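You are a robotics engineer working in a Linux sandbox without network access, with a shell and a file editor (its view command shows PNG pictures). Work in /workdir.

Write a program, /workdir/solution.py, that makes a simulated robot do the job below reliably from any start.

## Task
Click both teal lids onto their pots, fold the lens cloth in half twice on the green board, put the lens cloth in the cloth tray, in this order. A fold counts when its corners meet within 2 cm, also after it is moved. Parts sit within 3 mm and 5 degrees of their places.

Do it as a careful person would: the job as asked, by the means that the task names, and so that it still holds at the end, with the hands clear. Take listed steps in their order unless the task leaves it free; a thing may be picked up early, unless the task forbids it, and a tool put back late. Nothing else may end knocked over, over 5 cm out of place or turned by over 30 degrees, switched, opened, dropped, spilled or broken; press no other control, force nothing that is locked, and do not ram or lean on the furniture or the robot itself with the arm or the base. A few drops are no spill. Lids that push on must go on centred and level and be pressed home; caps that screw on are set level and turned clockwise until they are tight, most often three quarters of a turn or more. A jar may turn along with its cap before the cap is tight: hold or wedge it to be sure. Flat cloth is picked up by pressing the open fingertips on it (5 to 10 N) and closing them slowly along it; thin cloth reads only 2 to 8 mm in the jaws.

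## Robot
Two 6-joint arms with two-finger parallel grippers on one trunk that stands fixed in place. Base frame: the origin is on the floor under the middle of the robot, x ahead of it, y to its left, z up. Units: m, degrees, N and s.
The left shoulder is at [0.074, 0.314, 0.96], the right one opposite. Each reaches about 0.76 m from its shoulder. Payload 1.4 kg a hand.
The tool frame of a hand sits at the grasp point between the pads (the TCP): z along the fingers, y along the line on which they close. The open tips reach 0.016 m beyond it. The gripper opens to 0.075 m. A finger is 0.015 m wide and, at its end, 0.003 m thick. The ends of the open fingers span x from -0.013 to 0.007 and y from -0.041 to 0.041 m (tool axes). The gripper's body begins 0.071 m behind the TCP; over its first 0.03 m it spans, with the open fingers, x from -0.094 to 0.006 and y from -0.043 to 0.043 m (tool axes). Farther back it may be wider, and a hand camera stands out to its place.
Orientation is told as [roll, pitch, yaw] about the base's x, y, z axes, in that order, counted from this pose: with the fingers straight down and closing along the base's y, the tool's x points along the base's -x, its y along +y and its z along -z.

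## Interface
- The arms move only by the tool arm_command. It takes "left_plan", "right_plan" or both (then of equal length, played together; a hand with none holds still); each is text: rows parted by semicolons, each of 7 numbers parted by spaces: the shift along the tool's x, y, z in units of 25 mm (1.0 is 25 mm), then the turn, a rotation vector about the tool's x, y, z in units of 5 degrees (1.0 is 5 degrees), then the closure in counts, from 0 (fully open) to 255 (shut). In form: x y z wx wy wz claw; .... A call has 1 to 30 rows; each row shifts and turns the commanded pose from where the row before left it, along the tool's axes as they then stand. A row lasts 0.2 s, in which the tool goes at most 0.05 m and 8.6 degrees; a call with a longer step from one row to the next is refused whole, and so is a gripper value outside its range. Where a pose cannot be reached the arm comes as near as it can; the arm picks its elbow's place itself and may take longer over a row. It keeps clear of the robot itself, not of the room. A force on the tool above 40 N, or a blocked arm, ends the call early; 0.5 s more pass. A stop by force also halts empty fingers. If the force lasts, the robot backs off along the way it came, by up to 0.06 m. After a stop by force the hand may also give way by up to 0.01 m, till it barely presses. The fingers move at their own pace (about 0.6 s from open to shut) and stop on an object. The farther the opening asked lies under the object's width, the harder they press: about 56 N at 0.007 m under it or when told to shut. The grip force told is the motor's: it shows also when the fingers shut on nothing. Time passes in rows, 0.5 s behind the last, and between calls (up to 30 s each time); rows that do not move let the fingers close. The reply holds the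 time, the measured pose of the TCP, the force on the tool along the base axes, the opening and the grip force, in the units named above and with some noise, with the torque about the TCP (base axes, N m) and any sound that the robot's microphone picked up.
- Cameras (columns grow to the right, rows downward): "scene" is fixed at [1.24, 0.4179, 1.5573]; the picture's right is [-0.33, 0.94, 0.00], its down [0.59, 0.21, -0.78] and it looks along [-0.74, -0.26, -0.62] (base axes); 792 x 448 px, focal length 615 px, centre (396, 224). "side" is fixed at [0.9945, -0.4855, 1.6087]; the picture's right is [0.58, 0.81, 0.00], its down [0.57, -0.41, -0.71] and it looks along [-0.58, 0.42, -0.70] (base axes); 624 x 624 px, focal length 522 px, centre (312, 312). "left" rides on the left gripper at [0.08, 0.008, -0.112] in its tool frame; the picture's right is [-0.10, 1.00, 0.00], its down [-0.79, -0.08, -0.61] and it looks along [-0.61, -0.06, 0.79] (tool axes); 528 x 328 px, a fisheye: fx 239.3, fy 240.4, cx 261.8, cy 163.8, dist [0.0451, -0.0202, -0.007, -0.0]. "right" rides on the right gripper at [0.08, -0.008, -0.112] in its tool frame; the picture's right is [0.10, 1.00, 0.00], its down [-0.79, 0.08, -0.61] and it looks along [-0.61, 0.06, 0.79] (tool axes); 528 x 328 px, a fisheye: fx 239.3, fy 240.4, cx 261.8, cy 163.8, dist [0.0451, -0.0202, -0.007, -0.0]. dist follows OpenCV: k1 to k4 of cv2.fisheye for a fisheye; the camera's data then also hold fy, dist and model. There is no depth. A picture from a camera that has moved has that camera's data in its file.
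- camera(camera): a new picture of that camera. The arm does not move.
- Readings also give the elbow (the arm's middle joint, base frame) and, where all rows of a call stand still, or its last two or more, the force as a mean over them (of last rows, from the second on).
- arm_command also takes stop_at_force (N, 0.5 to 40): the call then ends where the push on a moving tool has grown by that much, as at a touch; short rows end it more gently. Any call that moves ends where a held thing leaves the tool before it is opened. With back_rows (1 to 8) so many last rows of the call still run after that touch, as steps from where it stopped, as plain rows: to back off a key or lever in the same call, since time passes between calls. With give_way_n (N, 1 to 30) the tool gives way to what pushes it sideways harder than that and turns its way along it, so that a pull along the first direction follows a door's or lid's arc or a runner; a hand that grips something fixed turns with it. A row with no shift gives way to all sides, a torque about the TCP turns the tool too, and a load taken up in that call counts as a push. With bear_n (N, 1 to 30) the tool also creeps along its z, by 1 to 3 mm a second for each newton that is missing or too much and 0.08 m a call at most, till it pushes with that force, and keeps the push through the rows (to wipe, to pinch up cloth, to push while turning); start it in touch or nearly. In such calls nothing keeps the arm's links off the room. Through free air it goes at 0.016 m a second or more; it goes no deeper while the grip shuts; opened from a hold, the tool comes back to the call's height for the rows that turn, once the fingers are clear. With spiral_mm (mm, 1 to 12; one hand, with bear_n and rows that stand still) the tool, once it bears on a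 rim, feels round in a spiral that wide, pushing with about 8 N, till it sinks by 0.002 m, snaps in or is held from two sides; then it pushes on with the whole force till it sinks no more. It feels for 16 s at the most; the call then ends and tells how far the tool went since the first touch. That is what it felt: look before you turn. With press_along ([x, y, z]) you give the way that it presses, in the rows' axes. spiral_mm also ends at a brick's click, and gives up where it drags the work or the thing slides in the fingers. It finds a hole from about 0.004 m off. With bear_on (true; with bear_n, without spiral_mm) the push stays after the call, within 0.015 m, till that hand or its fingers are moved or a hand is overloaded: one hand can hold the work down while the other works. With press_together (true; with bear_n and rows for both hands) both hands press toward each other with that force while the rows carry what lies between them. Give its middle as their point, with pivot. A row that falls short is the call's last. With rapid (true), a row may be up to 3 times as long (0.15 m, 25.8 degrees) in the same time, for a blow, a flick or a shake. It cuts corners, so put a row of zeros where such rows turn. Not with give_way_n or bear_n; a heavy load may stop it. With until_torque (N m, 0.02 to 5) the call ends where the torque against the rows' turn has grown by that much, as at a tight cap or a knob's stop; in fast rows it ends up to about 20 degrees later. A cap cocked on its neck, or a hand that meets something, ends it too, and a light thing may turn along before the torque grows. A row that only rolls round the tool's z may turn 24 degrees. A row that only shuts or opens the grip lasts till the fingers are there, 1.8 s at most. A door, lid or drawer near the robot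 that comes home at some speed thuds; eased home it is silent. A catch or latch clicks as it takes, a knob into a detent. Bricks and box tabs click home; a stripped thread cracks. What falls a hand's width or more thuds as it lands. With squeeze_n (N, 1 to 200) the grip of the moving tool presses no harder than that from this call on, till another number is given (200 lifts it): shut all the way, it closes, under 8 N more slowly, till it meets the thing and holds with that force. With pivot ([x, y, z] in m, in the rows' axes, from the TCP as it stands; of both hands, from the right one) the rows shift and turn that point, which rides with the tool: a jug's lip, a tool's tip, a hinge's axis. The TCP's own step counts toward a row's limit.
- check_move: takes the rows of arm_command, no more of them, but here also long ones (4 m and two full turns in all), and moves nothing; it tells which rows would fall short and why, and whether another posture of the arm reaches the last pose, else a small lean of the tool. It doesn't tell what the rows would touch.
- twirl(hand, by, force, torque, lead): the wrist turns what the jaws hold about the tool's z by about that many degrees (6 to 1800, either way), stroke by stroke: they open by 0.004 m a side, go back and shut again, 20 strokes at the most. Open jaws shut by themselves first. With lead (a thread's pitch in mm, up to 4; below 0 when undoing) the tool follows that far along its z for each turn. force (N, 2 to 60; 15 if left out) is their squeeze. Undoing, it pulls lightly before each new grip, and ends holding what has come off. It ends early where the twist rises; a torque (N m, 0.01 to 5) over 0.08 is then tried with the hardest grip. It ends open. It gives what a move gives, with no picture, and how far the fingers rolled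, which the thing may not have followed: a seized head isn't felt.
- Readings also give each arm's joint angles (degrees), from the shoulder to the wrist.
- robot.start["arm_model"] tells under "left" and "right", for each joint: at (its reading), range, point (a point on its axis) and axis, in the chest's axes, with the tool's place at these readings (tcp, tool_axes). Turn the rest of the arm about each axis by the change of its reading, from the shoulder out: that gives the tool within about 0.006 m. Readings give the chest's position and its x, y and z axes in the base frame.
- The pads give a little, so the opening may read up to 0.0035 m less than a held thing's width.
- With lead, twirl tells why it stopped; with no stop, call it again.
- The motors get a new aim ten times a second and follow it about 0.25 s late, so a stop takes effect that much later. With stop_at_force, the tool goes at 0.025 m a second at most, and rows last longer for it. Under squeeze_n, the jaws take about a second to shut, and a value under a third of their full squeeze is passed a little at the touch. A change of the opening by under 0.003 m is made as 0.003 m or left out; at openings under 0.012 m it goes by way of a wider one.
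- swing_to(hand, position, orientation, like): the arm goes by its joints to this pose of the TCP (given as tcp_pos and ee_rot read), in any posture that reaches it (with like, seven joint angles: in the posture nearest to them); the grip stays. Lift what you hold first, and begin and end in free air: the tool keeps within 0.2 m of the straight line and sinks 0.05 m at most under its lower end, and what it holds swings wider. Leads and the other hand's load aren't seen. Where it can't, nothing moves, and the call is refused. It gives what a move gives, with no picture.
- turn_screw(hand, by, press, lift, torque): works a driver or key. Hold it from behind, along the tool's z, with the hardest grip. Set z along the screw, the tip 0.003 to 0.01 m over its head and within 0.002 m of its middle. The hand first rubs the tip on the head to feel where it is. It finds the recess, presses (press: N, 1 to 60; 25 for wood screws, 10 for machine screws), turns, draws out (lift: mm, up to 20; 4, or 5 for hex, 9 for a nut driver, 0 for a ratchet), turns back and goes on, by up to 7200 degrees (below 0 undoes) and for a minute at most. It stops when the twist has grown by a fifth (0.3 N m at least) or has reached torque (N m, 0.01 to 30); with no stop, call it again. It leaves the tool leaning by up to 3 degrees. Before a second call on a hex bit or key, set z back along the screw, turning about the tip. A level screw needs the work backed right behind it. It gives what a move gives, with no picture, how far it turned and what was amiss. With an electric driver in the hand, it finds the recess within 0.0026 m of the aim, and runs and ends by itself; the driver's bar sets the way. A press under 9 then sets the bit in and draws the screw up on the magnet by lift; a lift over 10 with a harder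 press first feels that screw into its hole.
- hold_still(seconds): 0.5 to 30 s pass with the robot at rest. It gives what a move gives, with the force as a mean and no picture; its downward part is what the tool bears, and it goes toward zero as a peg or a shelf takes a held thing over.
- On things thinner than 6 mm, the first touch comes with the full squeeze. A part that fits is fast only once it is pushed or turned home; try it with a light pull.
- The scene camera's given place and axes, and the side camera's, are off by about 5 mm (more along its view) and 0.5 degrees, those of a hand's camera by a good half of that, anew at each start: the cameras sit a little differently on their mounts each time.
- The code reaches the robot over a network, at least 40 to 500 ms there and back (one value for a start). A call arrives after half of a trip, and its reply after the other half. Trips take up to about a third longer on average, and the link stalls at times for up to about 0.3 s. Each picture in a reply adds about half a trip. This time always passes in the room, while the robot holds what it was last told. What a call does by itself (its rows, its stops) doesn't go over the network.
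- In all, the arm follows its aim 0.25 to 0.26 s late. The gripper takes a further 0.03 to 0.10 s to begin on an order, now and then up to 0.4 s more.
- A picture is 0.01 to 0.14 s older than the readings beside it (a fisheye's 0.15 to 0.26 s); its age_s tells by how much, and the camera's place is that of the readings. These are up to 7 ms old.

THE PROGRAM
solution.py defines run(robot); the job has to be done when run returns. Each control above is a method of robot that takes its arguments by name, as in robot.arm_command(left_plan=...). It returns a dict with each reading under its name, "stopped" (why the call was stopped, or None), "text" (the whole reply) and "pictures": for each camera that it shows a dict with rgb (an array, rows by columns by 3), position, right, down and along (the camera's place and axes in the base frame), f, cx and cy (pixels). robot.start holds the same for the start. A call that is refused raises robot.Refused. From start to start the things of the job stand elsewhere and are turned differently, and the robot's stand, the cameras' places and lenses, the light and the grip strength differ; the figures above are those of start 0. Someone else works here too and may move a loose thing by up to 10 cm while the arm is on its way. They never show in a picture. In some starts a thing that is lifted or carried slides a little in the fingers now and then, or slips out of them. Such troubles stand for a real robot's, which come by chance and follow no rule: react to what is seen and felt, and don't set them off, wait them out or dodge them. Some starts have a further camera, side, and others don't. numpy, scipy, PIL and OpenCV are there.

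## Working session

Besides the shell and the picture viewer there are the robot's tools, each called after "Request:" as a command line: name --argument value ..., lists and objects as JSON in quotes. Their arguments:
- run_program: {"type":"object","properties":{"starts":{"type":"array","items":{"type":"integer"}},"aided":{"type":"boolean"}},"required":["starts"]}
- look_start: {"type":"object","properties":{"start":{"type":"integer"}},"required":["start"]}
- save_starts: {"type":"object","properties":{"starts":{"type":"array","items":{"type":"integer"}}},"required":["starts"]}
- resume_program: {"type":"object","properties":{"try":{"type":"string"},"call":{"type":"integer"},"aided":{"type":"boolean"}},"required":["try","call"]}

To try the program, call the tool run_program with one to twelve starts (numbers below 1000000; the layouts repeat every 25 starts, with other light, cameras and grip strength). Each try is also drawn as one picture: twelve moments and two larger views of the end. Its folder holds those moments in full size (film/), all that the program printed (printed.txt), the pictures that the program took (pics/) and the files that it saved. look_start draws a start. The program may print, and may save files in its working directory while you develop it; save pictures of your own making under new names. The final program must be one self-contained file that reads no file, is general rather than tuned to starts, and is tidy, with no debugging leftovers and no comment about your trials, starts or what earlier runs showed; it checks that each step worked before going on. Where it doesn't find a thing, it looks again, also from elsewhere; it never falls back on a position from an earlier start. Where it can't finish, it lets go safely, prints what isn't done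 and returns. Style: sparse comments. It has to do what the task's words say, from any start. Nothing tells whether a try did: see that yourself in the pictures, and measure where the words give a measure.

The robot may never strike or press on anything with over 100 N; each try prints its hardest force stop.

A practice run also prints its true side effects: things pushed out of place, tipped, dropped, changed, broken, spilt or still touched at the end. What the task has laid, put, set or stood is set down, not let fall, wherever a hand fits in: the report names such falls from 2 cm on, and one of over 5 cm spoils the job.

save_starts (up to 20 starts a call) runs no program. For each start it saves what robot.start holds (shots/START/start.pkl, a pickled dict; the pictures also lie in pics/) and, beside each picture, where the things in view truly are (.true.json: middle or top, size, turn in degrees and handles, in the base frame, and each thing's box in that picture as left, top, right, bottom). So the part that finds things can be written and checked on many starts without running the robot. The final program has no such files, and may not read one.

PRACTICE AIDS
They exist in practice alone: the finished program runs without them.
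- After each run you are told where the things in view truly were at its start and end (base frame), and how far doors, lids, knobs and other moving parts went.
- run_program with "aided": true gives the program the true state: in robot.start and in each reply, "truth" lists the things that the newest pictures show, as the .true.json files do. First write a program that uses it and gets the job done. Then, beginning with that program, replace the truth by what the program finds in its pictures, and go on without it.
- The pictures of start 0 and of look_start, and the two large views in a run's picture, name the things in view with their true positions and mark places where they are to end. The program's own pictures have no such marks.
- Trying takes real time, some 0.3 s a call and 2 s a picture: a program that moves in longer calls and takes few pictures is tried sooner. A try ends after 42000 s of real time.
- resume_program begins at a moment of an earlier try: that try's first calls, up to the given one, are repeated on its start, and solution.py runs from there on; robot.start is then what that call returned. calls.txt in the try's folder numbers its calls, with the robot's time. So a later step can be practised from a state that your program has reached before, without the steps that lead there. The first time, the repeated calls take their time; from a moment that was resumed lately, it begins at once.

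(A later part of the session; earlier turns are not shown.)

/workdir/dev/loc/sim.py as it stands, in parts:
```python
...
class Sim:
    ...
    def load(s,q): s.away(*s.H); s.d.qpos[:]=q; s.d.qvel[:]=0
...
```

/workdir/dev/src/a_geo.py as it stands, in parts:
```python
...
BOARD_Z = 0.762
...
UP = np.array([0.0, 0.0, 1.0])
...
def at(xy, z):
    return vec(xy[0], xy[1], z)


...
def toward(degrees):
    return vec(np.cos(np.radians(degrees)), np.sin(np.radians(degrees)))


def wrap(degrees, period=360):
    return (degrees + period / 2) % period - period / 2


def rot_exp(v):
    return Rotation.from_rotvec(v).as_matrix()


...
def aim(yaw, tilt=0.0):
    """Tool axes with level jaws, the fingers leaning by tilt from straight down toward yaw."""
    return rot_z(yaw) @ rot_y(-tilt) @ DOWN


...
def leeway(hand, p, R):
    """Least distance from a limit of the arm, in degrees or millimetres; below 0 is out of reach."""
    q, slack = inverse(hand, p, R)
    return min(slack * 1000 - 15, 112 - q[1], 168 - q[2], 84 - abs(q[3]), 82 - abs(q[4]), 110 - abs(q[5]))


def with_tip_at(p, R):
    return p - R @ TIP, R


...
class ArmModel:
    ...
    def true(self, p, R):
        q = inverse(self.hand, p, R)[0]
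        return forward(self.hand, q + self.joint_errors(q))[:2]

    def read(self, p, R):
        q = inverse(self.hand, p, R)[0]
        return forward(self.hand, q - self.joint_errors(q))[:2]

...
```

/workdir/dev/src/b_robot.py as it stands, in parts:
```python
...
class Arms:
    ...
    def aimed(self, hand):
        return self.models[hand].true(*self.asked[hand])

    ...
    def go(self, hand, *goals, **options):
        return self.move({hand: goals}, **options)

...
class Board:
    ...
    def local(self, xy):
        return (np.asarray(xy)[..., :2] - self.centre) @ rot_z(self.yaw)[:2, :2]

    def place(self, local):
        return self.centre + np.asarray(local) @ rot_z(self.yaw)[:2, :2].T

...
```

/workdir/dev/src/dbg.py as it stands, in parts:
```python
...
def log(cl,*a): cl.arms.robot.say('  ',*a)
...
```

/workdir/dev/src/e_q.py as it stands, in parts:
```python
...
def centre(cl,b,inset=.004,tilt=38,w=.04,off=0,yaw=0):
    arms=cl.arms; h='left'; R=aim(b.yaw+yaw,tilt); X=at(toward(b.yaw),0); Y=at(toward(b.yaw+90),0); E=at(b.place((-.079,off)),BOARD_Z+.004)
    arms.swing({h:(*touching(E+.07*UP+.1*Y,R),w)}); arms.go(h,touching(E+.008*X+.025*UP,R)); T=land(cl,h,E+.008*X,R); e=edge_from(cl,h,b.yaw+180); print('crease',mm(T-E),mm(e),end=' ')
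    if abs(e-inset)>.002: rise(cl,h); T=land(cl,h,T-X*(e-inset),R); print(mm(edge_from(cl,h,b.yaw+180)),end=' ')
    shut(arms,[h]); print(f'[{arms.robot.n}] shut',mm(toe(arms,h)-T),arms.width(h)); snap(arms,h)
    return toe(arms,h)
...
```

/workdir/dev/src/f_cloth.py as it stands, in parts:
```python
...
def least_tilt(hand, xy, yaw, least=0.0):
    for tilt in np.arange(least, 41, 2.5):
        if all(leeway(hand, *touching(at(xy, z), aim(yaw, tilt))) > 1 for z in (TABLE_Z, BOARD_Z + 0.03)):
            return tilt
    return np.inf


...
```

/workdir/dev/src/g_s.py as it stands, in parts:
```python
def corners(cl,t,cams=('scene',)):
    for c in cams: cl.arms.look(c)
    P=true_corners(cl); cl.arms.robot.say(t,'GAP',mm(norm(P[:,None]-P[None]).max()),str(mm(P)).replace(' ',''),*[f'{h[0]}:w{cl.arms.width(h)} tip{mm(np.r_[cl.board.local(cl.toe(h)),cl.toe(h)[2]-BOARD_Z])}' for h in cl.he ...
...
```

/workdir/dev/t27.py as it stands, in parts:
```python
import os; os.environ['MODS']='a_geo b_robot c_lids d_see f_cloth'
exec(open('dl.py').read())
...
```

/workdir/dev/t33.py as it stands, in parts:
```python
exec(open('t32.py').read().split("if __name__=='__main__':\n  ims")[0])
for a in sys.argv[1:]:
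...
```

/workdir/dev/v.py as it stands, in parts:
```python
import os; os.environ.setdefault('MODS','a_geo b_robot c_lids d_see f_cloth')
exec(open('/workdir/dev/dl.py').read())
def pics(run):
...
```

Request:
resume_program --try "108_start24" --call 251 --aided true

```text
start 24: the program crashed; ended at 487 s after 4 calls; force stops 0; side effects: none; picture: runs/118_start24/film.png
truly, at the start (base frame, m): lens pad holder middle [0.57, 0.094, 0.774], turned 37.0 degrees; teal lid middle [0.449, 0.153, 0.756], turned -80.0 degrees; teal lid middle [0.442, 0.064, 0.756], turned -69.0 degrees; lens cloth middle [0.465, -0.514, 0.769], its own corners [[0.581, -0.49, 0.755], [0.527, -0.573, 0.752], [0.473, -0.557, 0.779], [0.388, -0.417, 0.751]], 30% lying open; green board top [0.526, -0.183, 0.762], turned -90.0 degrees; cloth tray top [0.461, 0.348, 0.754], turned -83.0 degrees; cloth tray middle [0.461, 0.348, 0.76], turned -83.0 degrees; green board middle [0.526, -0.183, 0.756], turned -90.0 degrees; memory chip middle [0.654, 0.494, 0.757], turned -90.0 degrees; microchip middle [0.654, 0.546, 0.757], turned -90.0 degrees
truly, at the end (base frame, m): lens pad holder middle [0.57, 0.094, 0.774], turned 37.0 degrees; teal lid middle [0.449, 0.153, 0.756], turned -80.0 degrees; teal lid middle [0.442, 0.064, 0.756], turned -69.0 degrees; lens cloth middle [0.478, -0.139, 0.766], its own corners [[0.55, -0.068, 0.766], [0.548, -0.063, 0.766], [0.552, -0.062, 0.765], [0.551, -0.066, 0.763]], 25% lying open; green board top [0.526, -0.183, 0.762], turned -90.0 degrees; cloth tray top [0.461, 0.348, 0.754], turned -83.0 degrees; green board middle [0.526, -0.183, 0.756], turned -90.0 degrees
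link.py", line 75, in <module>
  File "solution.py", line 1857, in run
    arms,board=begin(robot); cl=Cloth(arms,board); K=dict(stack=0,force=10,gap=.007); trials(cl,[("left",0,-90,.03,K),("right",90,0,-.03,K),("left",90,-15,-.02,K),("left",0,-75,.03,K)])
                                                                                      ~~~~~~^^^^^^^^^^^^^^^^^^^^^^^^^^^^^^^^^^^^^^^^^^^^^^^^^^^^^^^^^^^^^^^^^^^^^^^^^^^^^^^^^^^^^^^^^^^^^
  File "solution.py", line 1851, in trials
    k=dict(k); inner=k.pop('inner',.05); scoop3(cl,h,E,out,yaw,inner,pics=False,**k); p,R=a.aimed(h); corners(cl,f'{h} {side} {along} {k} tilt{np.degrees(np.arcsin(R[2,0])):.0f}')
                                         ~~~~~~^^^^^^^^^^^^^^^^^^^^^^^^^^^^^^^^^^^^^
  File "solution.py", line 1614, in scoop3
    a.swing({h:(*touching(mid+.08*UP,R),w)}); a.go(h,touching(mid+.025*UP,R),rest=1); a.settle({h:touching(mid+.02*UP,R)},.001,2); a.go(h,touching(mid+.004*UP,R),step=.006); a.press({h:-force*UP},pace=2)
    ~~~~~~~^^^^^^^^^^^^^^^^^^^^^^^^^^^^^^^^^
  File "solution.py", line 495, in swing
    paths = sweep(max(rows_needed(a, b, 0.045 / 8, 7.8 / 8)
                  ~~~^^^^^^^^^^^^^^^^^^^^^^^^^^^^^^^^^^^^^^
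                      for path in sweep(8).values() for a, b in zip(path, path[1:])))
                      ^^^^^^^^^^^^^^^^^^^^^^^^^^^^^^^^^^^^^^^^^^^^^^^^^^^^^^^^^^^^^^
  File "solution.py", line 495, in <genexpr>
    paths = sweep(max(rows_needed(a, b, 0.045 / 8, 7.8 / 8)
                      ~~~~~~~~~~~^^^^^^^^^^^^^^^^^^^^^^^^^^
  File "solution.py", line 161, in rows_needed
    angle = np.degrees(norm(rot_log(a[1].T @ b[1])))
                            ~~~~~~~^^^^^^^^^^^^^^^
  File "solution.py", line 75, in rot_log
    return Rotation.from_matrix(R).as_rotvec()
           ~~~~~~~~~~~~~~~~~~~~^^^
  File "scipy/spatial/transform/_rotation.pyx", line 1159, in scipy.spatial.transform._rotation.Rotation.from_matrix
    u, s, vh = gufunc(a, signature=signature)
               ~~~~~~^^^^^^^^^^^^^^^^^^^^^^^^
    raise LinAlgError("SVD did not converge")
numpy.linalg.LinAlgError: SVD did not converge
```

```bash
cd /workdir/dev; cat ../runs/118_start24/notes.txt; W=.3 PX=260 python3 v.py crop 6 250 118_24:8-200
```

```text
Traceback (most recent call last):
  File "/workdir/dev/v.py", line 36, in <module>
    grid(ims,min(cols,len(ims)),'/workdir/dev/s1.png')
    ~~~~^^^^^^^^^^^^^^^^^^^^^^^^^^^^^^^^^^^^^^^^^^^^^^
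  File "<string>", line 12, in grid
ValueError: max() iterable argument is empty
```

View /workdir/dev/s1.png

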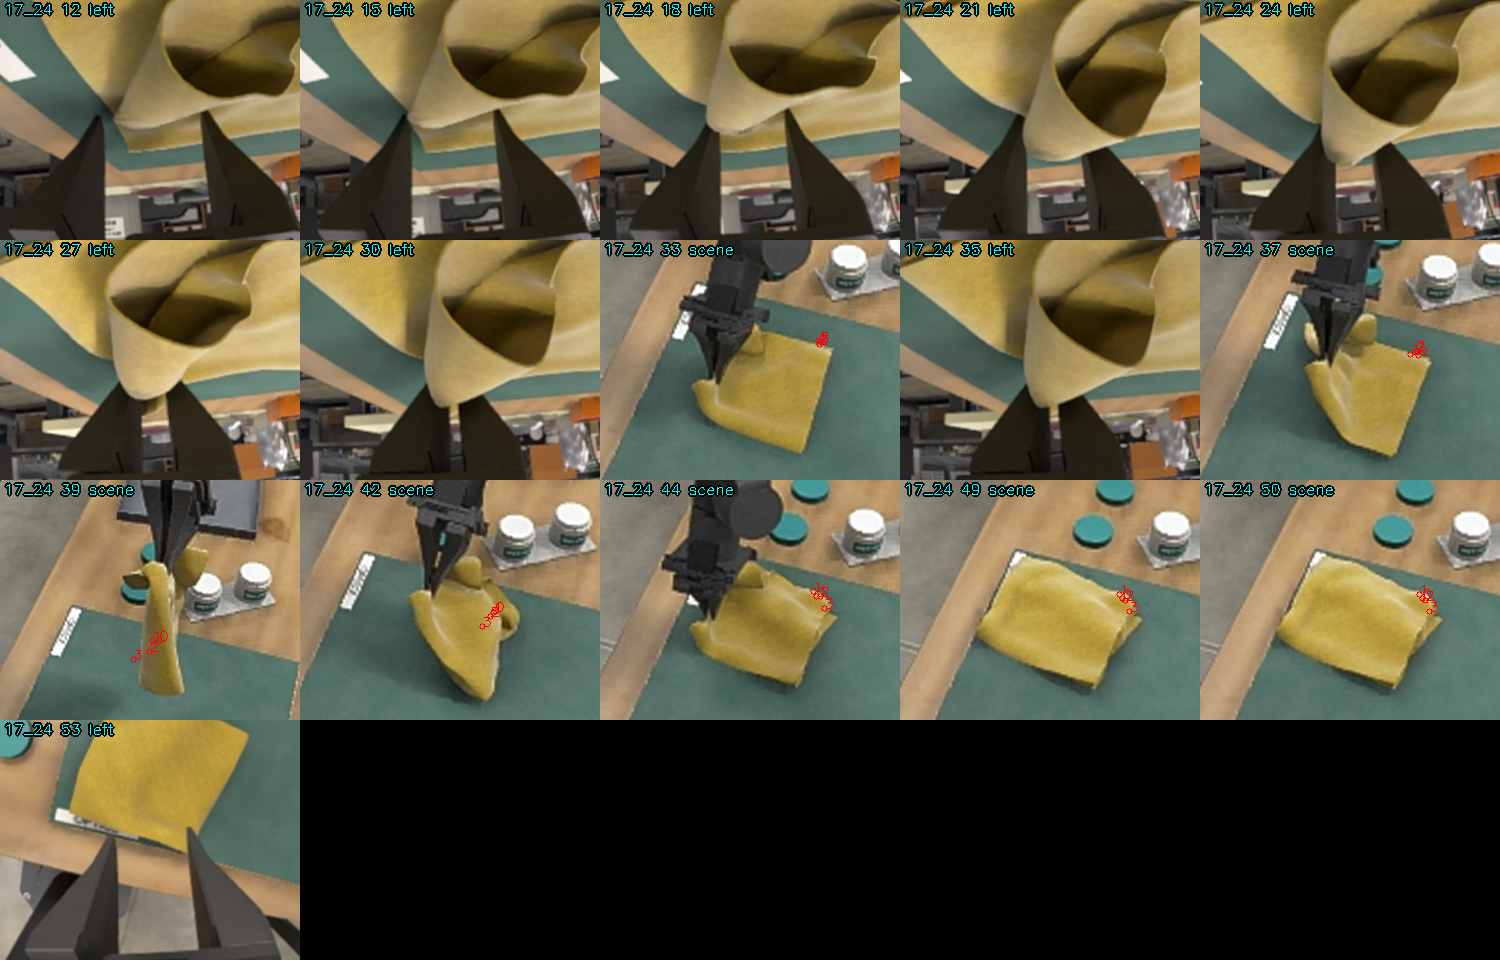

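```bash
cd /workdir/dev; cat > t50.py <<'EOF'
import os; os.environ.setdefault('MODS','a_geo b_robot c_lids d_see f_cloth')
exec(open('/workdir/dev/dl.py').read())
import glob
def lay(s):
    T={}
    for f in glob.glob(f'/workdir/shots/{s}/pics/*.true.json'):
        d=json.load(open(f)); d=d if isinstance(d,list) else d.get('things',d)
        for t in d:
            if 'centre' in t: T.setdefault(t['name'],t)
    return T
if __name__=='__main__':
  for s in range(25):
    T=lay(s); g=T['green board']; B=Board(g['centre'][:2],wrap(g.get('turn',g.get('yaw',0)),90)); cx=max(.385-B.centre[0],-.135)
    H=T['lens pad holder']; r=[]
    for p,yaws in(((cx+.11,.1),(0,-15,-30,-45)),((cx+.08,.1),(0,-15)),((cx+.13,.08),(-90,-75,-60))):
        r.append([least_tilt('left',B.place(p),B.yaw+y) for y in yaws])
    print(s,np.round(B.centre,2),round(B.yaw),'holder',np.round(B.local(H['centre'][:2]),2),'tray',np.round(T['cloth tray']['centre'][:2],2),str(r).replace('np.float64','').replace('(','').replace(')','').replace('.0',''))
EOF
python3 t50.py
```

```text
0 [ 0.49 -0.01] -2 holder [0.05 0.29] tray [0.45 0.58] [[5, 5, 5, 5], [0, 0], [12.5, 12.5, 12.5]]
1 [ 0.52 -0.06] -2 holder [0.04 0.26] tray [0.48 0.45] [[12.5, 12.5, 12.5, 12.5], [2.5, 5], [22.5, 20, 17.5]]
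2 [0.54 0.05] 1 holder [0.04 0.26] tray [0.47 0.56] [[2.5, 2.5, 2.5, 2.5], [0, 0], [7.5, 10, 10]]
3 [ 0.46 -0.08] -1 holder [0.03 0.29] tray [0.39 0.48] [[15, 15, 15, 15], [7.5, 10], [27.5, 22.5, 22.5]]
4 [ 0.47 -0.1 ] 6 holder [0.07 0.31] tray [0.38 0.45] [[15, 15, 15, 15], [7.5, 10], [25, 22.5, 20]]
5 [ 0.45 -0.08] 5 holder [0.05 0.3 ] tray [0.42 0.46] [[12.5, 12.5, 12.5, 12.5], [2.5, 5], [22.5, 20, 17.5]]
6 [ 0.5  -0.12] 1 holder [0.07 0.28] tray [0.45 0.39] [[20, 20, 17.5, 17.5], [12.5, 12.5], [32.5, 27.5, 25]]
7 [ 0.57 -0.14] -3 holder [0.01 0.31] tray [0.53 0.41] [[35, 32.5, 30, 30], [27.5, 25], [inf, inf, 40]]
8 [ 0.51 -0.09] -2 holder [0.02 0.28] tray [0.48 0.44] [[15, 15, 15, 15], [10, 10], [30, 25, 22.5]]
9 [ 0.52 -0.13] -1 holder [0.02 0.28] tray [0.48 0.43] [[22.5, 20, 20, 20], [15, 15], [37.5, 30, 27.5]]
10 [0.5  0.04] -3 holder [0.02 0.28] tray [0.47 0.54] [[0, 0, 0, 0], [0, 0], [0, 5, 7.5]]
11 [ 0.5  -0.16] -3 holder [0.05 0.31] tray [0.48 0.36] [[27.5, 25, 25, 25], [22.5, 20], [inf, 37.5, 32.5]]
12 [ 0.51 -0.07] -7 holder [0.  0.3] tray [0.45 0.44] [[15, 15, 15, 15], [7.5, 7.5], [32.5, 25, 22.5]]
13 [ 0.52 -0.16] -4 holder [0.03 0.3 ] tray [0.5 0.4] [[27.5, 25, 25, 25], [22.5, 20], [inf, 37.5, 32.5]]
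14 [ 0.47 -0.08] 4 holder [0.06 0.32] tray [0.44 0.47] [[12.5, 12.5, 12.5, 12.5], [2.5, 5], [22.5, 20, 17.5]]
15 [ 0.56 -0.12] 0 holder [0.06 0.3 ] tray [0.52 0.41] [[30, 27.5, 27.5, 27.5], [22.5, 22.5], [inf, 40, 35]]
16 [ 0.47 -0.12] 1 holder [0.04 0.29] tray [0.41 0.42] [[20, 17.5, 17.5, 17.5], [12.5, 12.5], [32.5, 27.5, 25]]
17 [ 0.57 -0.2 ] -6 holder [0.01 0.34] tray [0.54 0.36] [[inf, 40, 40, 40], [37.5, 35], [inf, inf, inf]]
18 [ 0.5  -0.02] -3 holder [0.02 0.28] tray [0.49 0.51] [[7.5, 7.5, 7.5, 7.5], [0, 0], [17.5, 15, 15]]
19 [ 0.46 -0.13] -4 holder [0.01 0.31] tray [0.41 0.4 ] [[22.5, 22.5, 22.5, 22.5], [17.5, 17.5], [inf, 32.5, 30]]
20 [ 0.52 -0.06] -5 holder [0.01 0.3 ] tray [0.46 0.47] [[12.5, 12.5, 12.5, 12.5], [5, 7.5], [27.5, 22.5, 20]]
21 [ 0.55 -0.18] -3 holder [0.03 0.29] tray [0.55 0.34] [[37.5, 32.5, 32.5, 32.5], [30, 27.5], [inf, inf, 40]]
22 [ 0.49 -0.14] 1 holder [0.08 0.32] tray [0.47 0.41] [[25, 22.5, 22.5, 22.5], [17.5, 17.5], [37.5, 30, 27.5]]
23 [ 0.45 -0.14] 0 holder [0.05 0.3 ] tray [0.4  0.38] [[22.5, 22.5, 20, 20], [17.5, 15], [37.5, 30, 27.5]]
24 [ 0.53 -0.18] 0 holder [0.04 0.28] tray [0.46 0.35] [[32.5, 30, 27.5, 27.5], [27.5, 25], [inf, 40, 35]]
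```

```bash
cd /workdir/dev; ./x 'K=dict(stack=0,force=10,gap=.007); trials(cl,[("left",90,0,-.025,K),("right",90,0,-.03,K),("left",90,-15,-.0,K),("left",90,0,-.04,dict(stack=-.003,force=10,gap=.007))])' g_s.py
```

```text
built
```

Request:
resume_program --try "108_start24" --call 251 --aided true

```text
start 24: the program ran to its end; ended at 660 s after 117 calls; force stops 0; side effects: none; picture: runs/119_start24/film.png
truly, at the start (base frame, m): lens pad holder middle [0.57, 0.094, 0.774], turned 37.0 degrees; teal lid middle [0.449, 0.153, 0.756], turned -80.0 degrees; teal lid middle [0.442, 0.064, 0.756], turned -69.0 degrees; lens cloth middle [0.465, -0.514, 0.769], its own corners [[0.581, -0.49, 0.755], [0.527, -0.573, 0.752], [0.473, -0.557, 0.779], [0.388, -0.417, 0.751]], 30% lying open; green board top [0.526, -0.183, 0.762], turned -90.0 degrees; cloth tray top [0.461, 0.348, 0.754], turned -83.0 degrees; cloth tray middle [0.461, 0.348, 0.76], turned -83.0 degrees; green board middle [0.526, -0.183, 0.756], turned -90.0 degrees; memory chip middle [0.654, 0.494, 0.757], turned -90.0 degrees; microchip middle [0.654, 0.546, 0.757], turned -90.0 degrees
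truly, at the end (base frame, m): lens pad holder middle [0.57, 0.094, 0.774], turned 37.0 degrees; teal lid middle [0.449, 0.153, 0.756], turned -80.0 degrees; teal lid middle [0.442, 0.064, 0.756], turned -69.0 degrees; lens cloth middle [0.47, -0.092, 0.77], its own corners [[0.527, -0.027, 0.787], [0.514, -0.012, 0.763], [0.497, -0.003, 0.763], [0.545, -0.069, 0.763]], 26% lying open; green board top [0.526, -0.183, 0.762], turned -90.0 degrees; cloth tray top [0.461, 0.348, 0.754], turned -83.0 degrees; cloth tray middle [0.461, 0.348, 0.76], turned -83.0 degrees; green board middle [0.526, -0.183, 0.756], turned -90.0 degrees
```

```bash
cd /workdir/dev; cat ../runs/119_start24/notes.txt; W=.3 PX=260 python3 v.py crop 6 250 119_24:8-200
```

```text
[18] t509    scoop [[7,-1,13],(-1,13,0.0484),(-1,13,0.0394),(0,13,0.0295),(1,13,0.0199),(2,14,0.0126),(3,14,0.0032),(0.0031,52.3)]
[19] t509 left 90 -0.025 {'stack': 0, 'force': 10, 'gap': 0.007} tilt-36 GAP 54 [[26,83,43],[15,102,14],[17,100,10],[14,115,1]] l:w0.0031 tip[-30, 85, -8]
[23] t512    lift GAP 86 [[14,94,84],[4,113,54],[6,110,50],[15,115,1]] l:w0.0031 tip[-29, 89, 60]
[29] t523    down GAP 33 [[6,137,8],[2,142,6],[1,143,1],[16,114,1]]
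[47] t554    scoop [[11,-1,6],(0,6,0.0478),(0,6,0.0377),(0,6,0.0304),(1,6,0.0212),(6,6,0.0125),(5,6,0.0066),(0.0036,50.4)]
[48] t554 right 90 -0.03 {'stack': 0, 'force': 10, 'gap': 0.007} tilt-14 GAP 35 [[14,88,23],[8,93,7],[9,90,2],[15,115,1]] r:w0.0036 tip[-19, 90, 9]
[52] t558    lift GAP 66 [[12,92,63],[6,97,46],[7,93,41],[17,115,1]] r:w0.0036 tip[-23, 93, 49]
[58] t567    down GAP 34 [[18,143,10],[18,145,4],[7,147,1],[17,115,1]]
[76] t600    scoop [[6,-4,12],(0,12,0.0461),(-1,12,0.0388),(0,12,0.0286),(-1,13,0.0216),(2,13,0.0125),(3,14,0.0046),(0.0041,6.1)]
[77] t600 left 90 -0.0 {'stack': 0, 'force': 10, 'gap': 0.007} tilt-26 GAP 29 [[9,117,29],[8,116,27],[4,115,1],[17,115,1]] l:w0.0041 tip[-45, 97, 11]
[81] t604    lift GAP 65 [[-1,126,62],[-4,130,58],[-10,129,32],[17,115,1]] l:w0.004 tip[-56, 112, 45]
[87] t614    down GAP 57 [[12,161,9],[7,170,1],[-12,162,1],[18,114,1]]
[105] t646    scoop [[8,-3,14],(-1,14,0.0476),(-1,13,0.0394),(-3,11,0.0301),(2,-4,0.0206),(-4,19,0.0202),(-4,14,0.0036),(0.0036,12.4)]
[106] t646 left 90 -0.04 {'stack': -0.003, 'force': 10, 'gap': 0.007} tilt-33 GAP 59 [[4,131,24],[9,138,1],[-18,161,3],[18,114,0]] l:w0.0036 tip[-2, 115, 9]
[107] t648 STOP out of reach in row 2 (row 2: the arm can't take that pose from this posture; short by 0.0 [0.0034]
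[108] t649 STOP out of reach in row 2 (row 2: the arm can't take that pose from this posture; short by 0.0 [0.0031]
[111] t650    lift GAP 67 [[-13,142,23],[-7,147,1],[-22,168,1],[18,114,1]] l:w0.0031 tip[-22, 138, 23]
[117] t660    down GAP 82 [[0,156,25],[-14,171,1],[-31,180,1],[18,114,1]]
```

View /workdir/dev/s1.png

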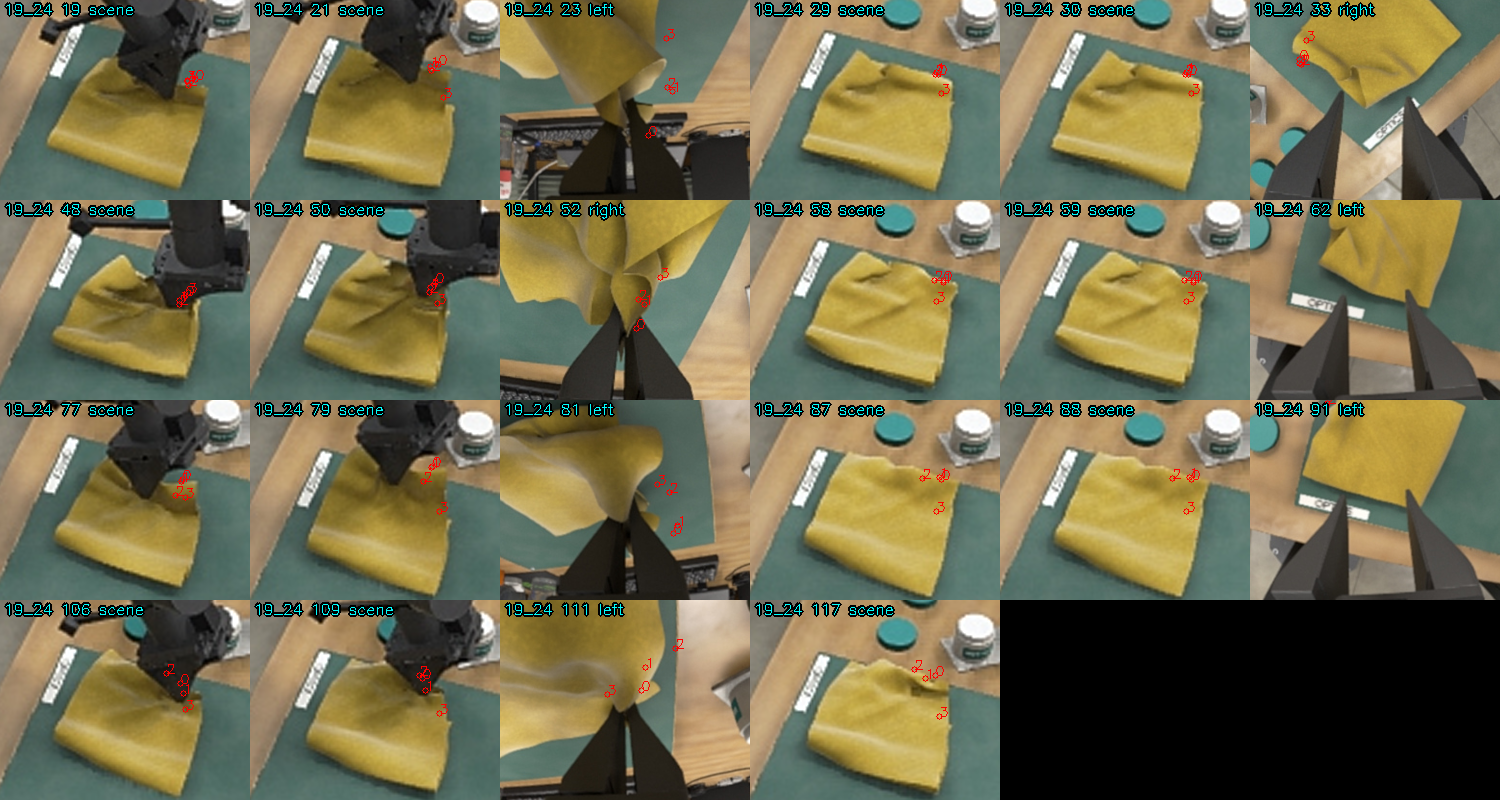

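```bash
cd /workdir/dev; ./x 'xfer(cl,"left",180,inner=.05,along=-.02,end=(-.14,.07),yaw=-90,run=.2,roll=0,stack=.002,force=9,gap=.006,pics=False)' g_s.py
```

```text
built
```

Request:
resume_program --try "108_start24" --call 251 --aided true

```text
start 24: the program ran to its end; ended at 537 s after 39 calls; force stops 0; side effects: none; picture: runs/120_start24/film.png
truly, at the start (base frame, m): lens pad holder middle [0.57, 0.094, 0.774], turned 37.0 degrees; teal lid middle [0.449, 0.153, 0.756], turned -80.0 degrees; teal lid middle [0.442, 0.064, 0.756], turned -69.0 degrees; lens cloth middle [0.465, -0.514, 0.769], its own corners [[0.581, -0.49, 0.755], [0.527, -0.573, 0.752], [0.473, -0.557, 0.779], [0.388, -0.417, 0.751]], 30% lying open; green board top [0.526, -0.183, 0.762], turned -90.0 degrees; cloth tray top [0.461, 0.348, 0.754], turned -83.0 degrees; cloth tray middle [0.461, 0.348, 0.76], turned -83.0 degrees; green board middle [0.526, -0.183, 0.756], turned -90.0 degrees; memory chip middle [0.654, 0.494, 0.757], turned -90.0 degrees; microchip middle [0.654, 0.546, 0.757], turned -90.0 degrees
truly, at the end (base frame, m): lens pad holder middle [0.57, 0.094, 0.774], turned 37.0 degrees; teal lid middle [0.449, 0.153, 0.756], turned -80.0 degrees; teal lid middle [0.442, 0.064, 0.756], turned -69.0 degrees; lens cloth middle [0.457, -0.088, 0.774], its own corners [[0.518, -0.02, 0.763], [0.515, -0.014, 0.763], [0.517, -0.015, 0.763], [0.528, -0.05, 0.766]], 18% lying open; green board top [0.526, -0.183, 0.762], turned -90.0 degrees; cloth tray top [0.461, 0.348, 0.754], turned -83.0 degrees; green board middle [0.526, -0.183, 0.756], turned -90.0 degrees
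```

```bash
cd /workdir/dev; ./x 'xfer(cl,"left",180,inner=.05,along=-.05,end=(-.14,.1),yaw=-90,run=.2,roll=0,stack=.002,force=9,gap=.006,pics=False)' g_s.py
```

```text
built
```

Request:
resume_program --try "108_start24" --call 251 --aided true

```text
start 24: the program ran to its end; ended at 548 s after 39 calls; force stops 0; side effects: none; picture: runs/121_start24/film.png
truly, at the start (base frame, m): lens pad holder middle [0.57, 0.094, 0.774], turned 37.0 degrees; teal lid middle [0.449, 0.153, 0.756], turned -80.0 degrees; teal lid middle [0.442, 0.064, 0.756], turned -69.0 degrees; lens cloth middle [0.465, -0.514, 0.769], its own corners [[0.581, -0.49, 0.755], [0.527, -0.573, 0.752], [0.473, -0.557, 0.779], [0.388, -0.417, 0.751]], 30% lying open; green board top [0.526, -0.183, 0.762], turned -90.0 degrees; cloth tray top [0.461, 0.348, 0.754], turned -83.0 degrees; cloth tray middle [0.461, 0.348, 0.76], turned -83.0 degrees; green board middle [0.526, -0.183, 0.756], turned -90.0 degrees; memory chip middle [0.654, 0.494, 0.757], turned -90.0 degrees; microchip middle [0.654, 0.546, 0.757], turned -90.0 degrees
truly, at the end (base frame, m): lens pad holder middle [0.57, 0.094, 0.774], turned 37.0 degrees; teal lid middle [0.449, 0.153, 0.756], turned -80.0 degrees; teal lid middle [0.442, 0.064, 0.756], turned -69.0 degrees; lens cloth middle [0.461, -0.103, 0.773], its own corners [[0.531, -0.043, 0.763], [0.522, -0.042, 0.764], [0.523, -0.048, 0.764], [0.526, -0.058, 0.763]], 17% lying open; green board top [0.527, -0.183, 0.762], turned -90.0 degrees; cloth tray top [0.461, 0.348, 0.754], turned -83.0 degrees; green board middle [0.527, -0.183, 0.756], turned -90.0 degrees
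```

```bash
cd /workdir/dev; cat ../runs/12[01]_start24/notes.txt | cut -c1-150; W=.36 PX=400 python3 v.py crop 6 250 120_24:22-32,50 121_24:22-32,50
```

```text
[4] t487 quarter box[161, 163] at[-53, 45] yaw-0 rag2 wx[162, 162] wy[166, 160] GAP 6 rel[[0,-3],[-2,2],[2,3],[1,-1]] open 0.25 top 32
[18] t506    scoop [[0,-8,13],(1,12,0.0475),(1,12,0.0374),(1,13,0.0304),(1,13,0.0202),(2,13,0.0125),(9,-1,0.0026),(0.0026,52.3)]
[21] t508 scooped GAP 8 [[21,117,4],[19,122,3],[22,124,2],[25,117,2]] l:w0.0026 tip[-75, 55, 11]
[22] t511 STOP stopped in row 7 (left hand): the arm was blocked; the commanded pose is now the measured  [0.0026]
[23] t511 lift GAP 20 [[15,133,3],[14,137,2],[17,138,1],[23,119,1]] l:w0.0026 tip[-68, 69, 63]
[25] t514 hang GAP 63 [[19,79,72],[2,82,68],[-3,91,64],[-31,103,42]] l:w0.0025 tip[-16, 74, 189]
[28] t518 half GAP 19 [[25,122,1],[20,140,1],[22,140,1],[9,131,1]] l:w0.0025 tip[-32, 73, 94]
[29] t520 STOP stopped in row 7 (left hand): the arm was blocked; the commanded pose is now the measured  [0.0025]
[30] t520 laid GAP 39 [[-8,165,2],[-11,170,1],[-9,169,1],[1,133,4]] l:w0.0025 tip[-91, 85, 42]
[31] t523 open GAP 39 [[-9,163,2],[-14,168,1],[-11,168,1],[1,132,4]] l:w0.0145 tip[-91, 79, 49]
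[35] t529 done GAP 38 [[-9,163,1],[-13,169,1],[-11,168,1],[1,133,4]]
[39] t537 quarter box[139, 124] at[-69, 104] yaw0 rag10 wx[130, 123] wy[136, 105] GAP 38 rel[[-2,5],[-5,11],[-3,10],[9,-25]] open 0.18 top 53
[4] t487 quarter box[161, 163] at[-54, 45] yaw-0 rag2 wx[162, 162] wy[166, 161] GAP 6 rel[[0,-3],[-2,2],[2,3],[1,-1]] open 0.25 top 32
[18] t519    scoop [[0,-8,12],(1,12,0.0476),(1,12,0.0374),(0,12,0.0306),(0,12,0.0205),(2,13,0.0121),(6,13,0.0038),(0.0035,9.3)]
[21] t521 scooped GAP 6 [[25,115,4],[24,120,3],[25,121,2],[24,117,1]] l:w0.0036 tip[-90, 89, 11]
[23] t523 lift GAP 9 [[36,113,3],[34,118,3],[34,120,2],[28,117,1]] l:w0.0034 tip[-75, 108, 53]
[25] t526 hang GAP 42 [[34,72,111],[10,72,109],[10,74,105],[-7,79,105]] l:w0.0035 tip[-15, 98, 174]
[28] t530 half GAP 46 [[63,100,1],[43,113,3],[33,111,1],[19,111,1]] l:w0.0034 tip[-45, 109, 74]
[30] t532 laid GAP 15 [[2,139,1],[-6,139,2],[-4,133,2],[-2,125,1]] l:w0.0035 tip[-130, 106, 16]
[31] t534 open GAP 15 [[3,139,1],[-5,140,1],[-4,133,2],[-2,125,1]] l:w0.0142 tip[-134, 107, 13]
[35] t540 done GAP 17 [[3,140,1],[-6,141,2],[-5,135,2],[-2,125,1]]
[39] t548 quarter box[158, 114] at[-68, 86] yaw1 rag10 wx[154, 128] wy[124, 99] GAP 17 rel[[5,5],[-4,6],[-2,0],[1,-10]] open 0.17 top 34
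```

View /workdir/dev/s1.png

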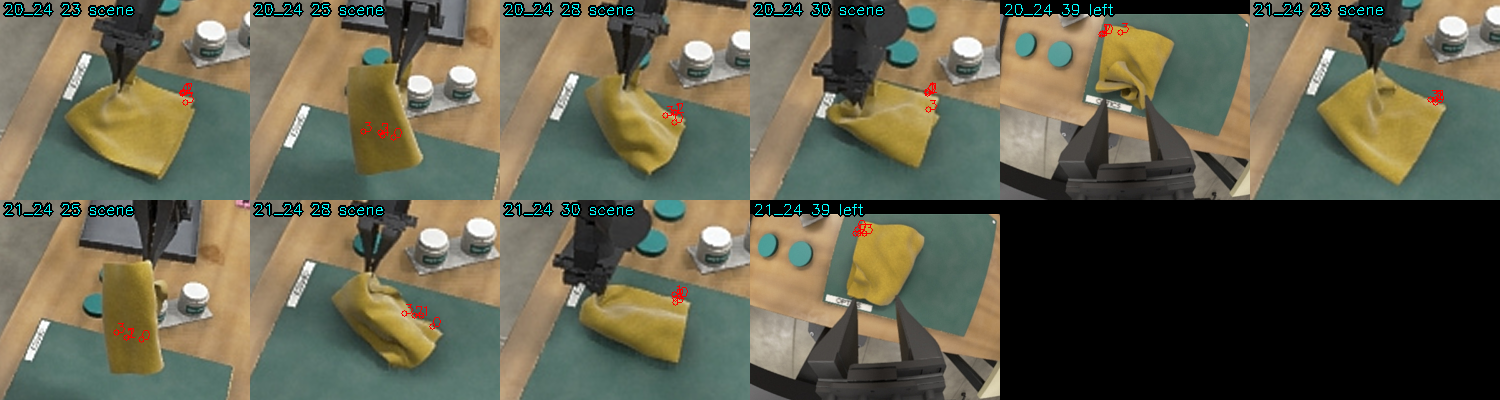

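```bash
cd /workdir/dev; cat >> src/g_s.py <<'EOF'
def lifted(cl,h,z=.04):
    a=cl.arms; p,R=a.aimed(h); a.go(h,(p+z*UP+.02*at(toward(cl.board.yaw+90),0),R),step=.012,rest=1); corners(cl,'   lift',('scene',h))
EOF
./x 'sweep(cl,"right",along=.03,roll=13,w=.075,force=6,gap=.002,n=6); lifted(cl,"right")' g_s.py
```

```text
built
```

Request:
resume_program --try "108_start24" --call 251 --aided true

```text
start 24: the program ran to its end; ended at 524 s after 38 calls; force stops 0; side effects: optics cloth is still touched; picture: runs/122_start24/film.png
truly, at the start (base frame, m): lens pad holder middle [0.57, 0.094, 0.774], turned 37.0 degrees; teal lid middle [0.449, 0.153, 0.756], turned -80.0 degrees; teal lid middle [0.442, 0.064, 0.756], turned -69.0 degrees; lens cloth middle [0.465, -0.514, 0.769], its own corners [[0.581, -0.49, 0.755], [0.527, -0.573, 0.752], [0.473, -0.557, 0.779], [0.388, -0.417, 0.751]], 30% lying open; green board top [0.526, -0.183, 0.762], turned -90.0 degrees; cloth tray top [0.461, 0.348, 0.754], turned -83.0 degrees; cloth tray middle [0.461, 0.348, 0.76], turned -83.0 degrees; green board middle [0.526, -0.183, 0.756], turned -90.0 degrees; memory chip middle [0.654, 0.494, 0.757], turned -90.0 degrees; microchip middle [0.654, 0.546, 0.757], turned -90.0 degrees
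truly, at the end (base frame, m): lens pad holder middle [0.57, 0.094, 0.774], turned 37.0 degrees; teal lid middle [0.449, 0.153, 0.756], turned -80.0 degrees; teal lid middle [0.442, 0.064, 0.756], turned -69.0 degrees; lens cloth middle [0.479, -0.121, 0.775], its own corners [[0.541, -0.069, 0.829], [0.538, -0.067, 0.81], [0.541, -0.071, 0.806], [0.541, -0.068, 0.764]], 22% lying open; green board top [0.526, -0.183, 0.762], turned -90.0 degrees; cloth tray top [0.461, 0.348, 0.754], turned -83.0 degrees; green board middle [0.526, -0.183, 0.756], turned -90.0 degrees; cloth tray middle [0.461, 0.348, 0.76], turned -83.0 degrees; cordless keyboard middle [0.845, -0.175, 0.764], turned -92.0 degrees; relay middle [0.649, -0.496, 0.765], turned -82.0 degrees; water bottle middle [0.798, -0.412, 0.864], turned -125.0 degrees
```

```bash
cd /workdir/dev; cat ../runs/122_start24/notes.txt | cut -c1-250; W=.3 PX=220 python3 v.py crop 5 300 122_24:8-50
```

```text
[4] t486 quarter box[161, 162] at[-55, 45] yaw0 rag2 wx[160, 163] wy[166, 160] GAP 6 rel[[0,-3],[-2,2],[2,3],[1,-1]] open 0.25 top 32
[34] t520 closed [-12,[2,3,75],[-1,3,65],[-6,4,55],[-11,3,43],[-15,4,33],[-20,4,23],[-26,4,14],[-28,5,11]] GAP 27 [[19,102,31],[17,105,12],[20,101,8],[16,102,4]] r:w0.0107 tip[-26, 94, 10]
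[38] t523    lift GAP 65 [[14,114,67],[11,116,48],[14,112,44],[14,115,2]] r:w0.0107 tip[-32, 106, 47]
```

View /workdir/dev/s1.png

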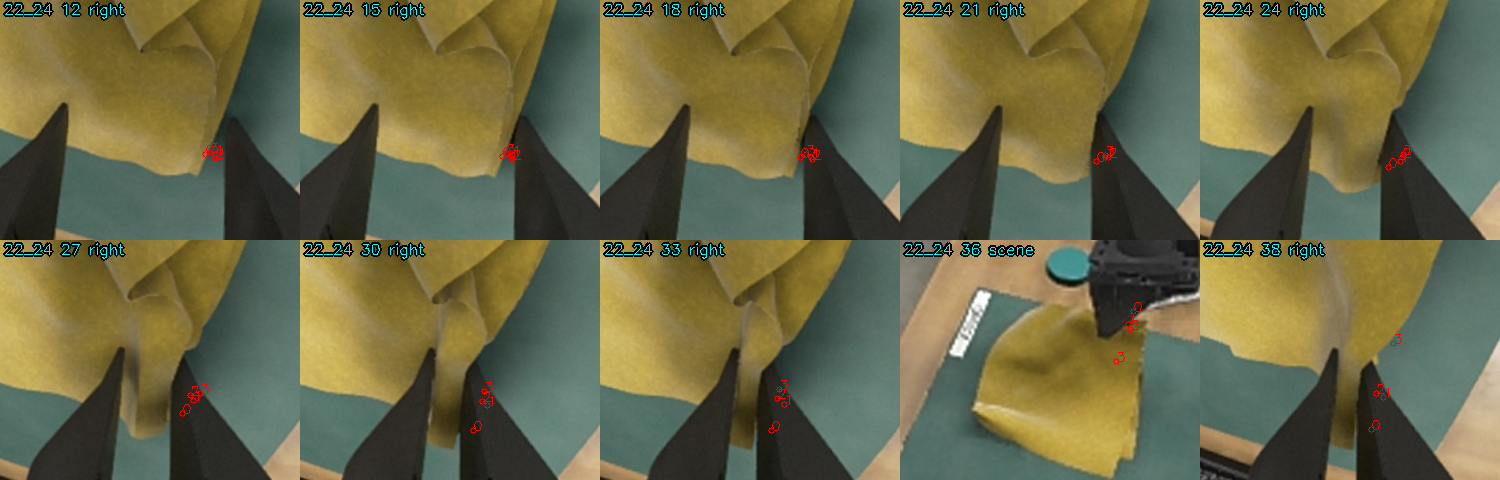

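```bash
cd /workdir/dev; python3 - <<'EOF'
import json
for l in open('/workdir/runs/122_start24/log.jsonl'):
    d=json.loads(l)
    if d['n']>=25 and d['call']=='arm_command': print(d['n'],d['args'],d['right_width'],d['right_finger_force'],d['right_force'],d['stopped'],round(d['time'],1))
EOF
```

```text
25 {'right_plan': 3, 'squeeze_n': 200} 0.023 0.0 [2.3, 1.0, 4.5] None 511.3
28 {'right_plan': 3, 'squeeze_n': 200} 0.0138 6.2 [0.3, 0.3, 3.6] None 514.3
31 {'right_plan': 3, 'squeeze_n': 200} 0.0108 49.4 [-0.8, -1.3, 3.1] None 517.7
34 {'right_plan': 2} 0.0107 48.9 [4.4, 2.3, -0.1] None 520.3
35 {'right_plan': 5} 0.0107 48.2 [0.8, 0.2, -0.2] None 521.9
```

```bash
cd /workdir/dev; cat > t51.py <<'EOF'
exec(open('/workdir/dev/t50.py').read().split("if __name__")[0])
def tilt(h,p,yaw,roll):
    for t in np.arange(0,60,2.5):
        if leeway(h,*with_tip_at(p,rot_exp(np.radians(roll)*at(toward(yaw),0))@aim(yaw,t)))>3: return int(t)
    return 99
for s in range(25):
    T=lay(s); g=T['green board']; B=Board(g['centre'][:2],wrap(g.get('turn',g.get('yaw',0)),90)); cx=max(.36-B.centre[0],-.145); x=cx+.093
    P=lambda y,z:at(B.place((x,y)),BOARD_Z+z)
    print(s,np.round(B.centre,2),round(B.yaw),'pick',tilt('right',P(-.18,0),B.yaw,45),'top',[tilt('right',P(-.03,.14),B.yaw,r) for r in(20,0)],'end',[tilt('right',P(.11,.018),B.yaw,r) for r in(15,0,-15,-30,-45)],'end-.06',[tilt('right',P(.05,.018),B.yaw,r) for r in(0,-20,-35)],'sweep',[tilt('left',at(B.place((cx+k,.09)),BOARD_Z+.008),B.yaw,-13) for k in(.08,.11)])
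EOF
python3 t51.py
```

```text
0 [ 0.49 -0.01] -2 pick 0 top [0, 10] end [12, 27, 47, 99, 99] end-.06 [15, 35, 47] sweep [0, 0]
1 [ 0.52 -0.06] -2 pick 0 top [0, 7] end [7, 20, 35, 50, 99] end-.06 [7, 25, 37] sweep [0, 0]
2 [0.54 0.05] 1 pick 0 top [12, 27] end [32, 50, 99, 99, 99] end-.06 [32, 52, 99] sweep [0, 0]
3 [ 0.46 -0.08] -1 pick 0 top [0, 2] end [0, 10, 25, 37, 50] end-.06 [0, 15, 27] sweep [0, 0]
4 [ 0.47 -0.1 ] 6 pick 0 top [0, 2] end [0, 5, 15, 25, 37] end-.06 [0, 7, 17] sweep [0, 0]
5 [ 0.45 -0.08] 5 pick 0 top [0, 2] end [0, 7, 20, 32, 42] end-.06 [0, 12, 22] sweep [0, 0]
6 [ 0.5  -0.12] 1 pick 0 top [0, 0] end [0, 2, 15, 27, 40] end-.06 [0, 7, 17] sweep [0, 2]
7 [ 0.57 -0.14] -3 pick 2 top [2, 10] end [7, 15, 27, 37, 47] end-.06 [7, 20, 30] sweep [15, 22]
8 [ 0.51 -0.09] -2 pick 0 top [0, 2] end [0, 12, 27, 40, 52] end-.06 [2, 17, 30] sweep [0, 2]
9 [ 0.52 -0.13] -1 pick 0 top [0, 2] end [0, 7, 20, 32, 42] end-.06 [0, 12, 22] sweep [2, 10]
10 [0.5  0.04] -3 pick 0 top [0, 17] end [22, 45, 99, 99, 99] end-.06 [25, 47, 99] sweep [0, 0]
11 [ 0.5  -0.16] -3 pick 0 top [0, 0] end [0, 0, 10, 22, 35] end-.06 [0, 2, 15] sweep [5, 12]
12 [ 0.51 -0.07] -7 pick 0 top [0, 5] end [5, 20, 37, 52, 99] end-.06 [5, 25, 40] sweep [0, 2]
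13 [ 0.52 -0.16] -4 pick 0 top [0, 0] end [0, 2, 15, 27, 40] end-.06 [0, 7, 17] sweep [7, 15]
14 [ 0.47 -0.08] 4 pick 0 top [0, 2] end [0, 10, 20, 35, 45] end-.06 [0, 12, 25] sweep [0, 0]
15 [ 0.56 -0.12] 0 pick 2 top [5, 10] end [7, 15, 25, 37, 45] end-.06 [7, 20, 27] sweep [10, 17]
16 [ 0.47 -0.12] 1 pick 0 top [0, 0] end [0, 5, 15, 27, 40] end-.06 [0, 7, 20] sweep [0, 2]
17 [ 0.57 -0.2 ] -6 pick 2 top [2, 7] end [2, 10, 20, 32, 40] end-.06 [5, 15, 22] sweep [25, 32]
18 [ 0.5  -0.02] -3 pick 0 top [0, 7] end [10, 25, 42, 57, 99] end-.06 [12, 32, 47] sweep [0, 0]
19 [ 0.46 -0.13] -4 pick 0 top [0, 0] end [0, 2, 17, 30, 42] end-.06 [0, 7, 20] sweep [2, 7]
20 [ 0.52 -0.06] -5 pick 0 top [0, 5] end [7, 20, 37, 52, 99] end-.06 [7, 27, 40] sweep [0, 5]
21 [ 0.55 -0.18] -3 pick 2 top [0, 2] end [0, 7, 17, 27, 37] end-.06 [0, 10, 20] sweep [17, 25]
22 [ 0.49 -0.14] 1 pick 0 top [0, 0] end [0, 0, 10, 22, 35] end-.06 [0, 5, 15] sweep [0, 7]
23 [ 0.45 -0.14] 0 pick 0 top [0, 0] end [0, 2, 12, 25, 37] end-.06 [0, 5, 15] sweep [0, 7]
24 [ 0.53 -0.18] 0 pick 2 top [0, 0] end [0, 0, 10, 20, 30] end-.06 [0, 2, 12] sweep [12, 20]
```

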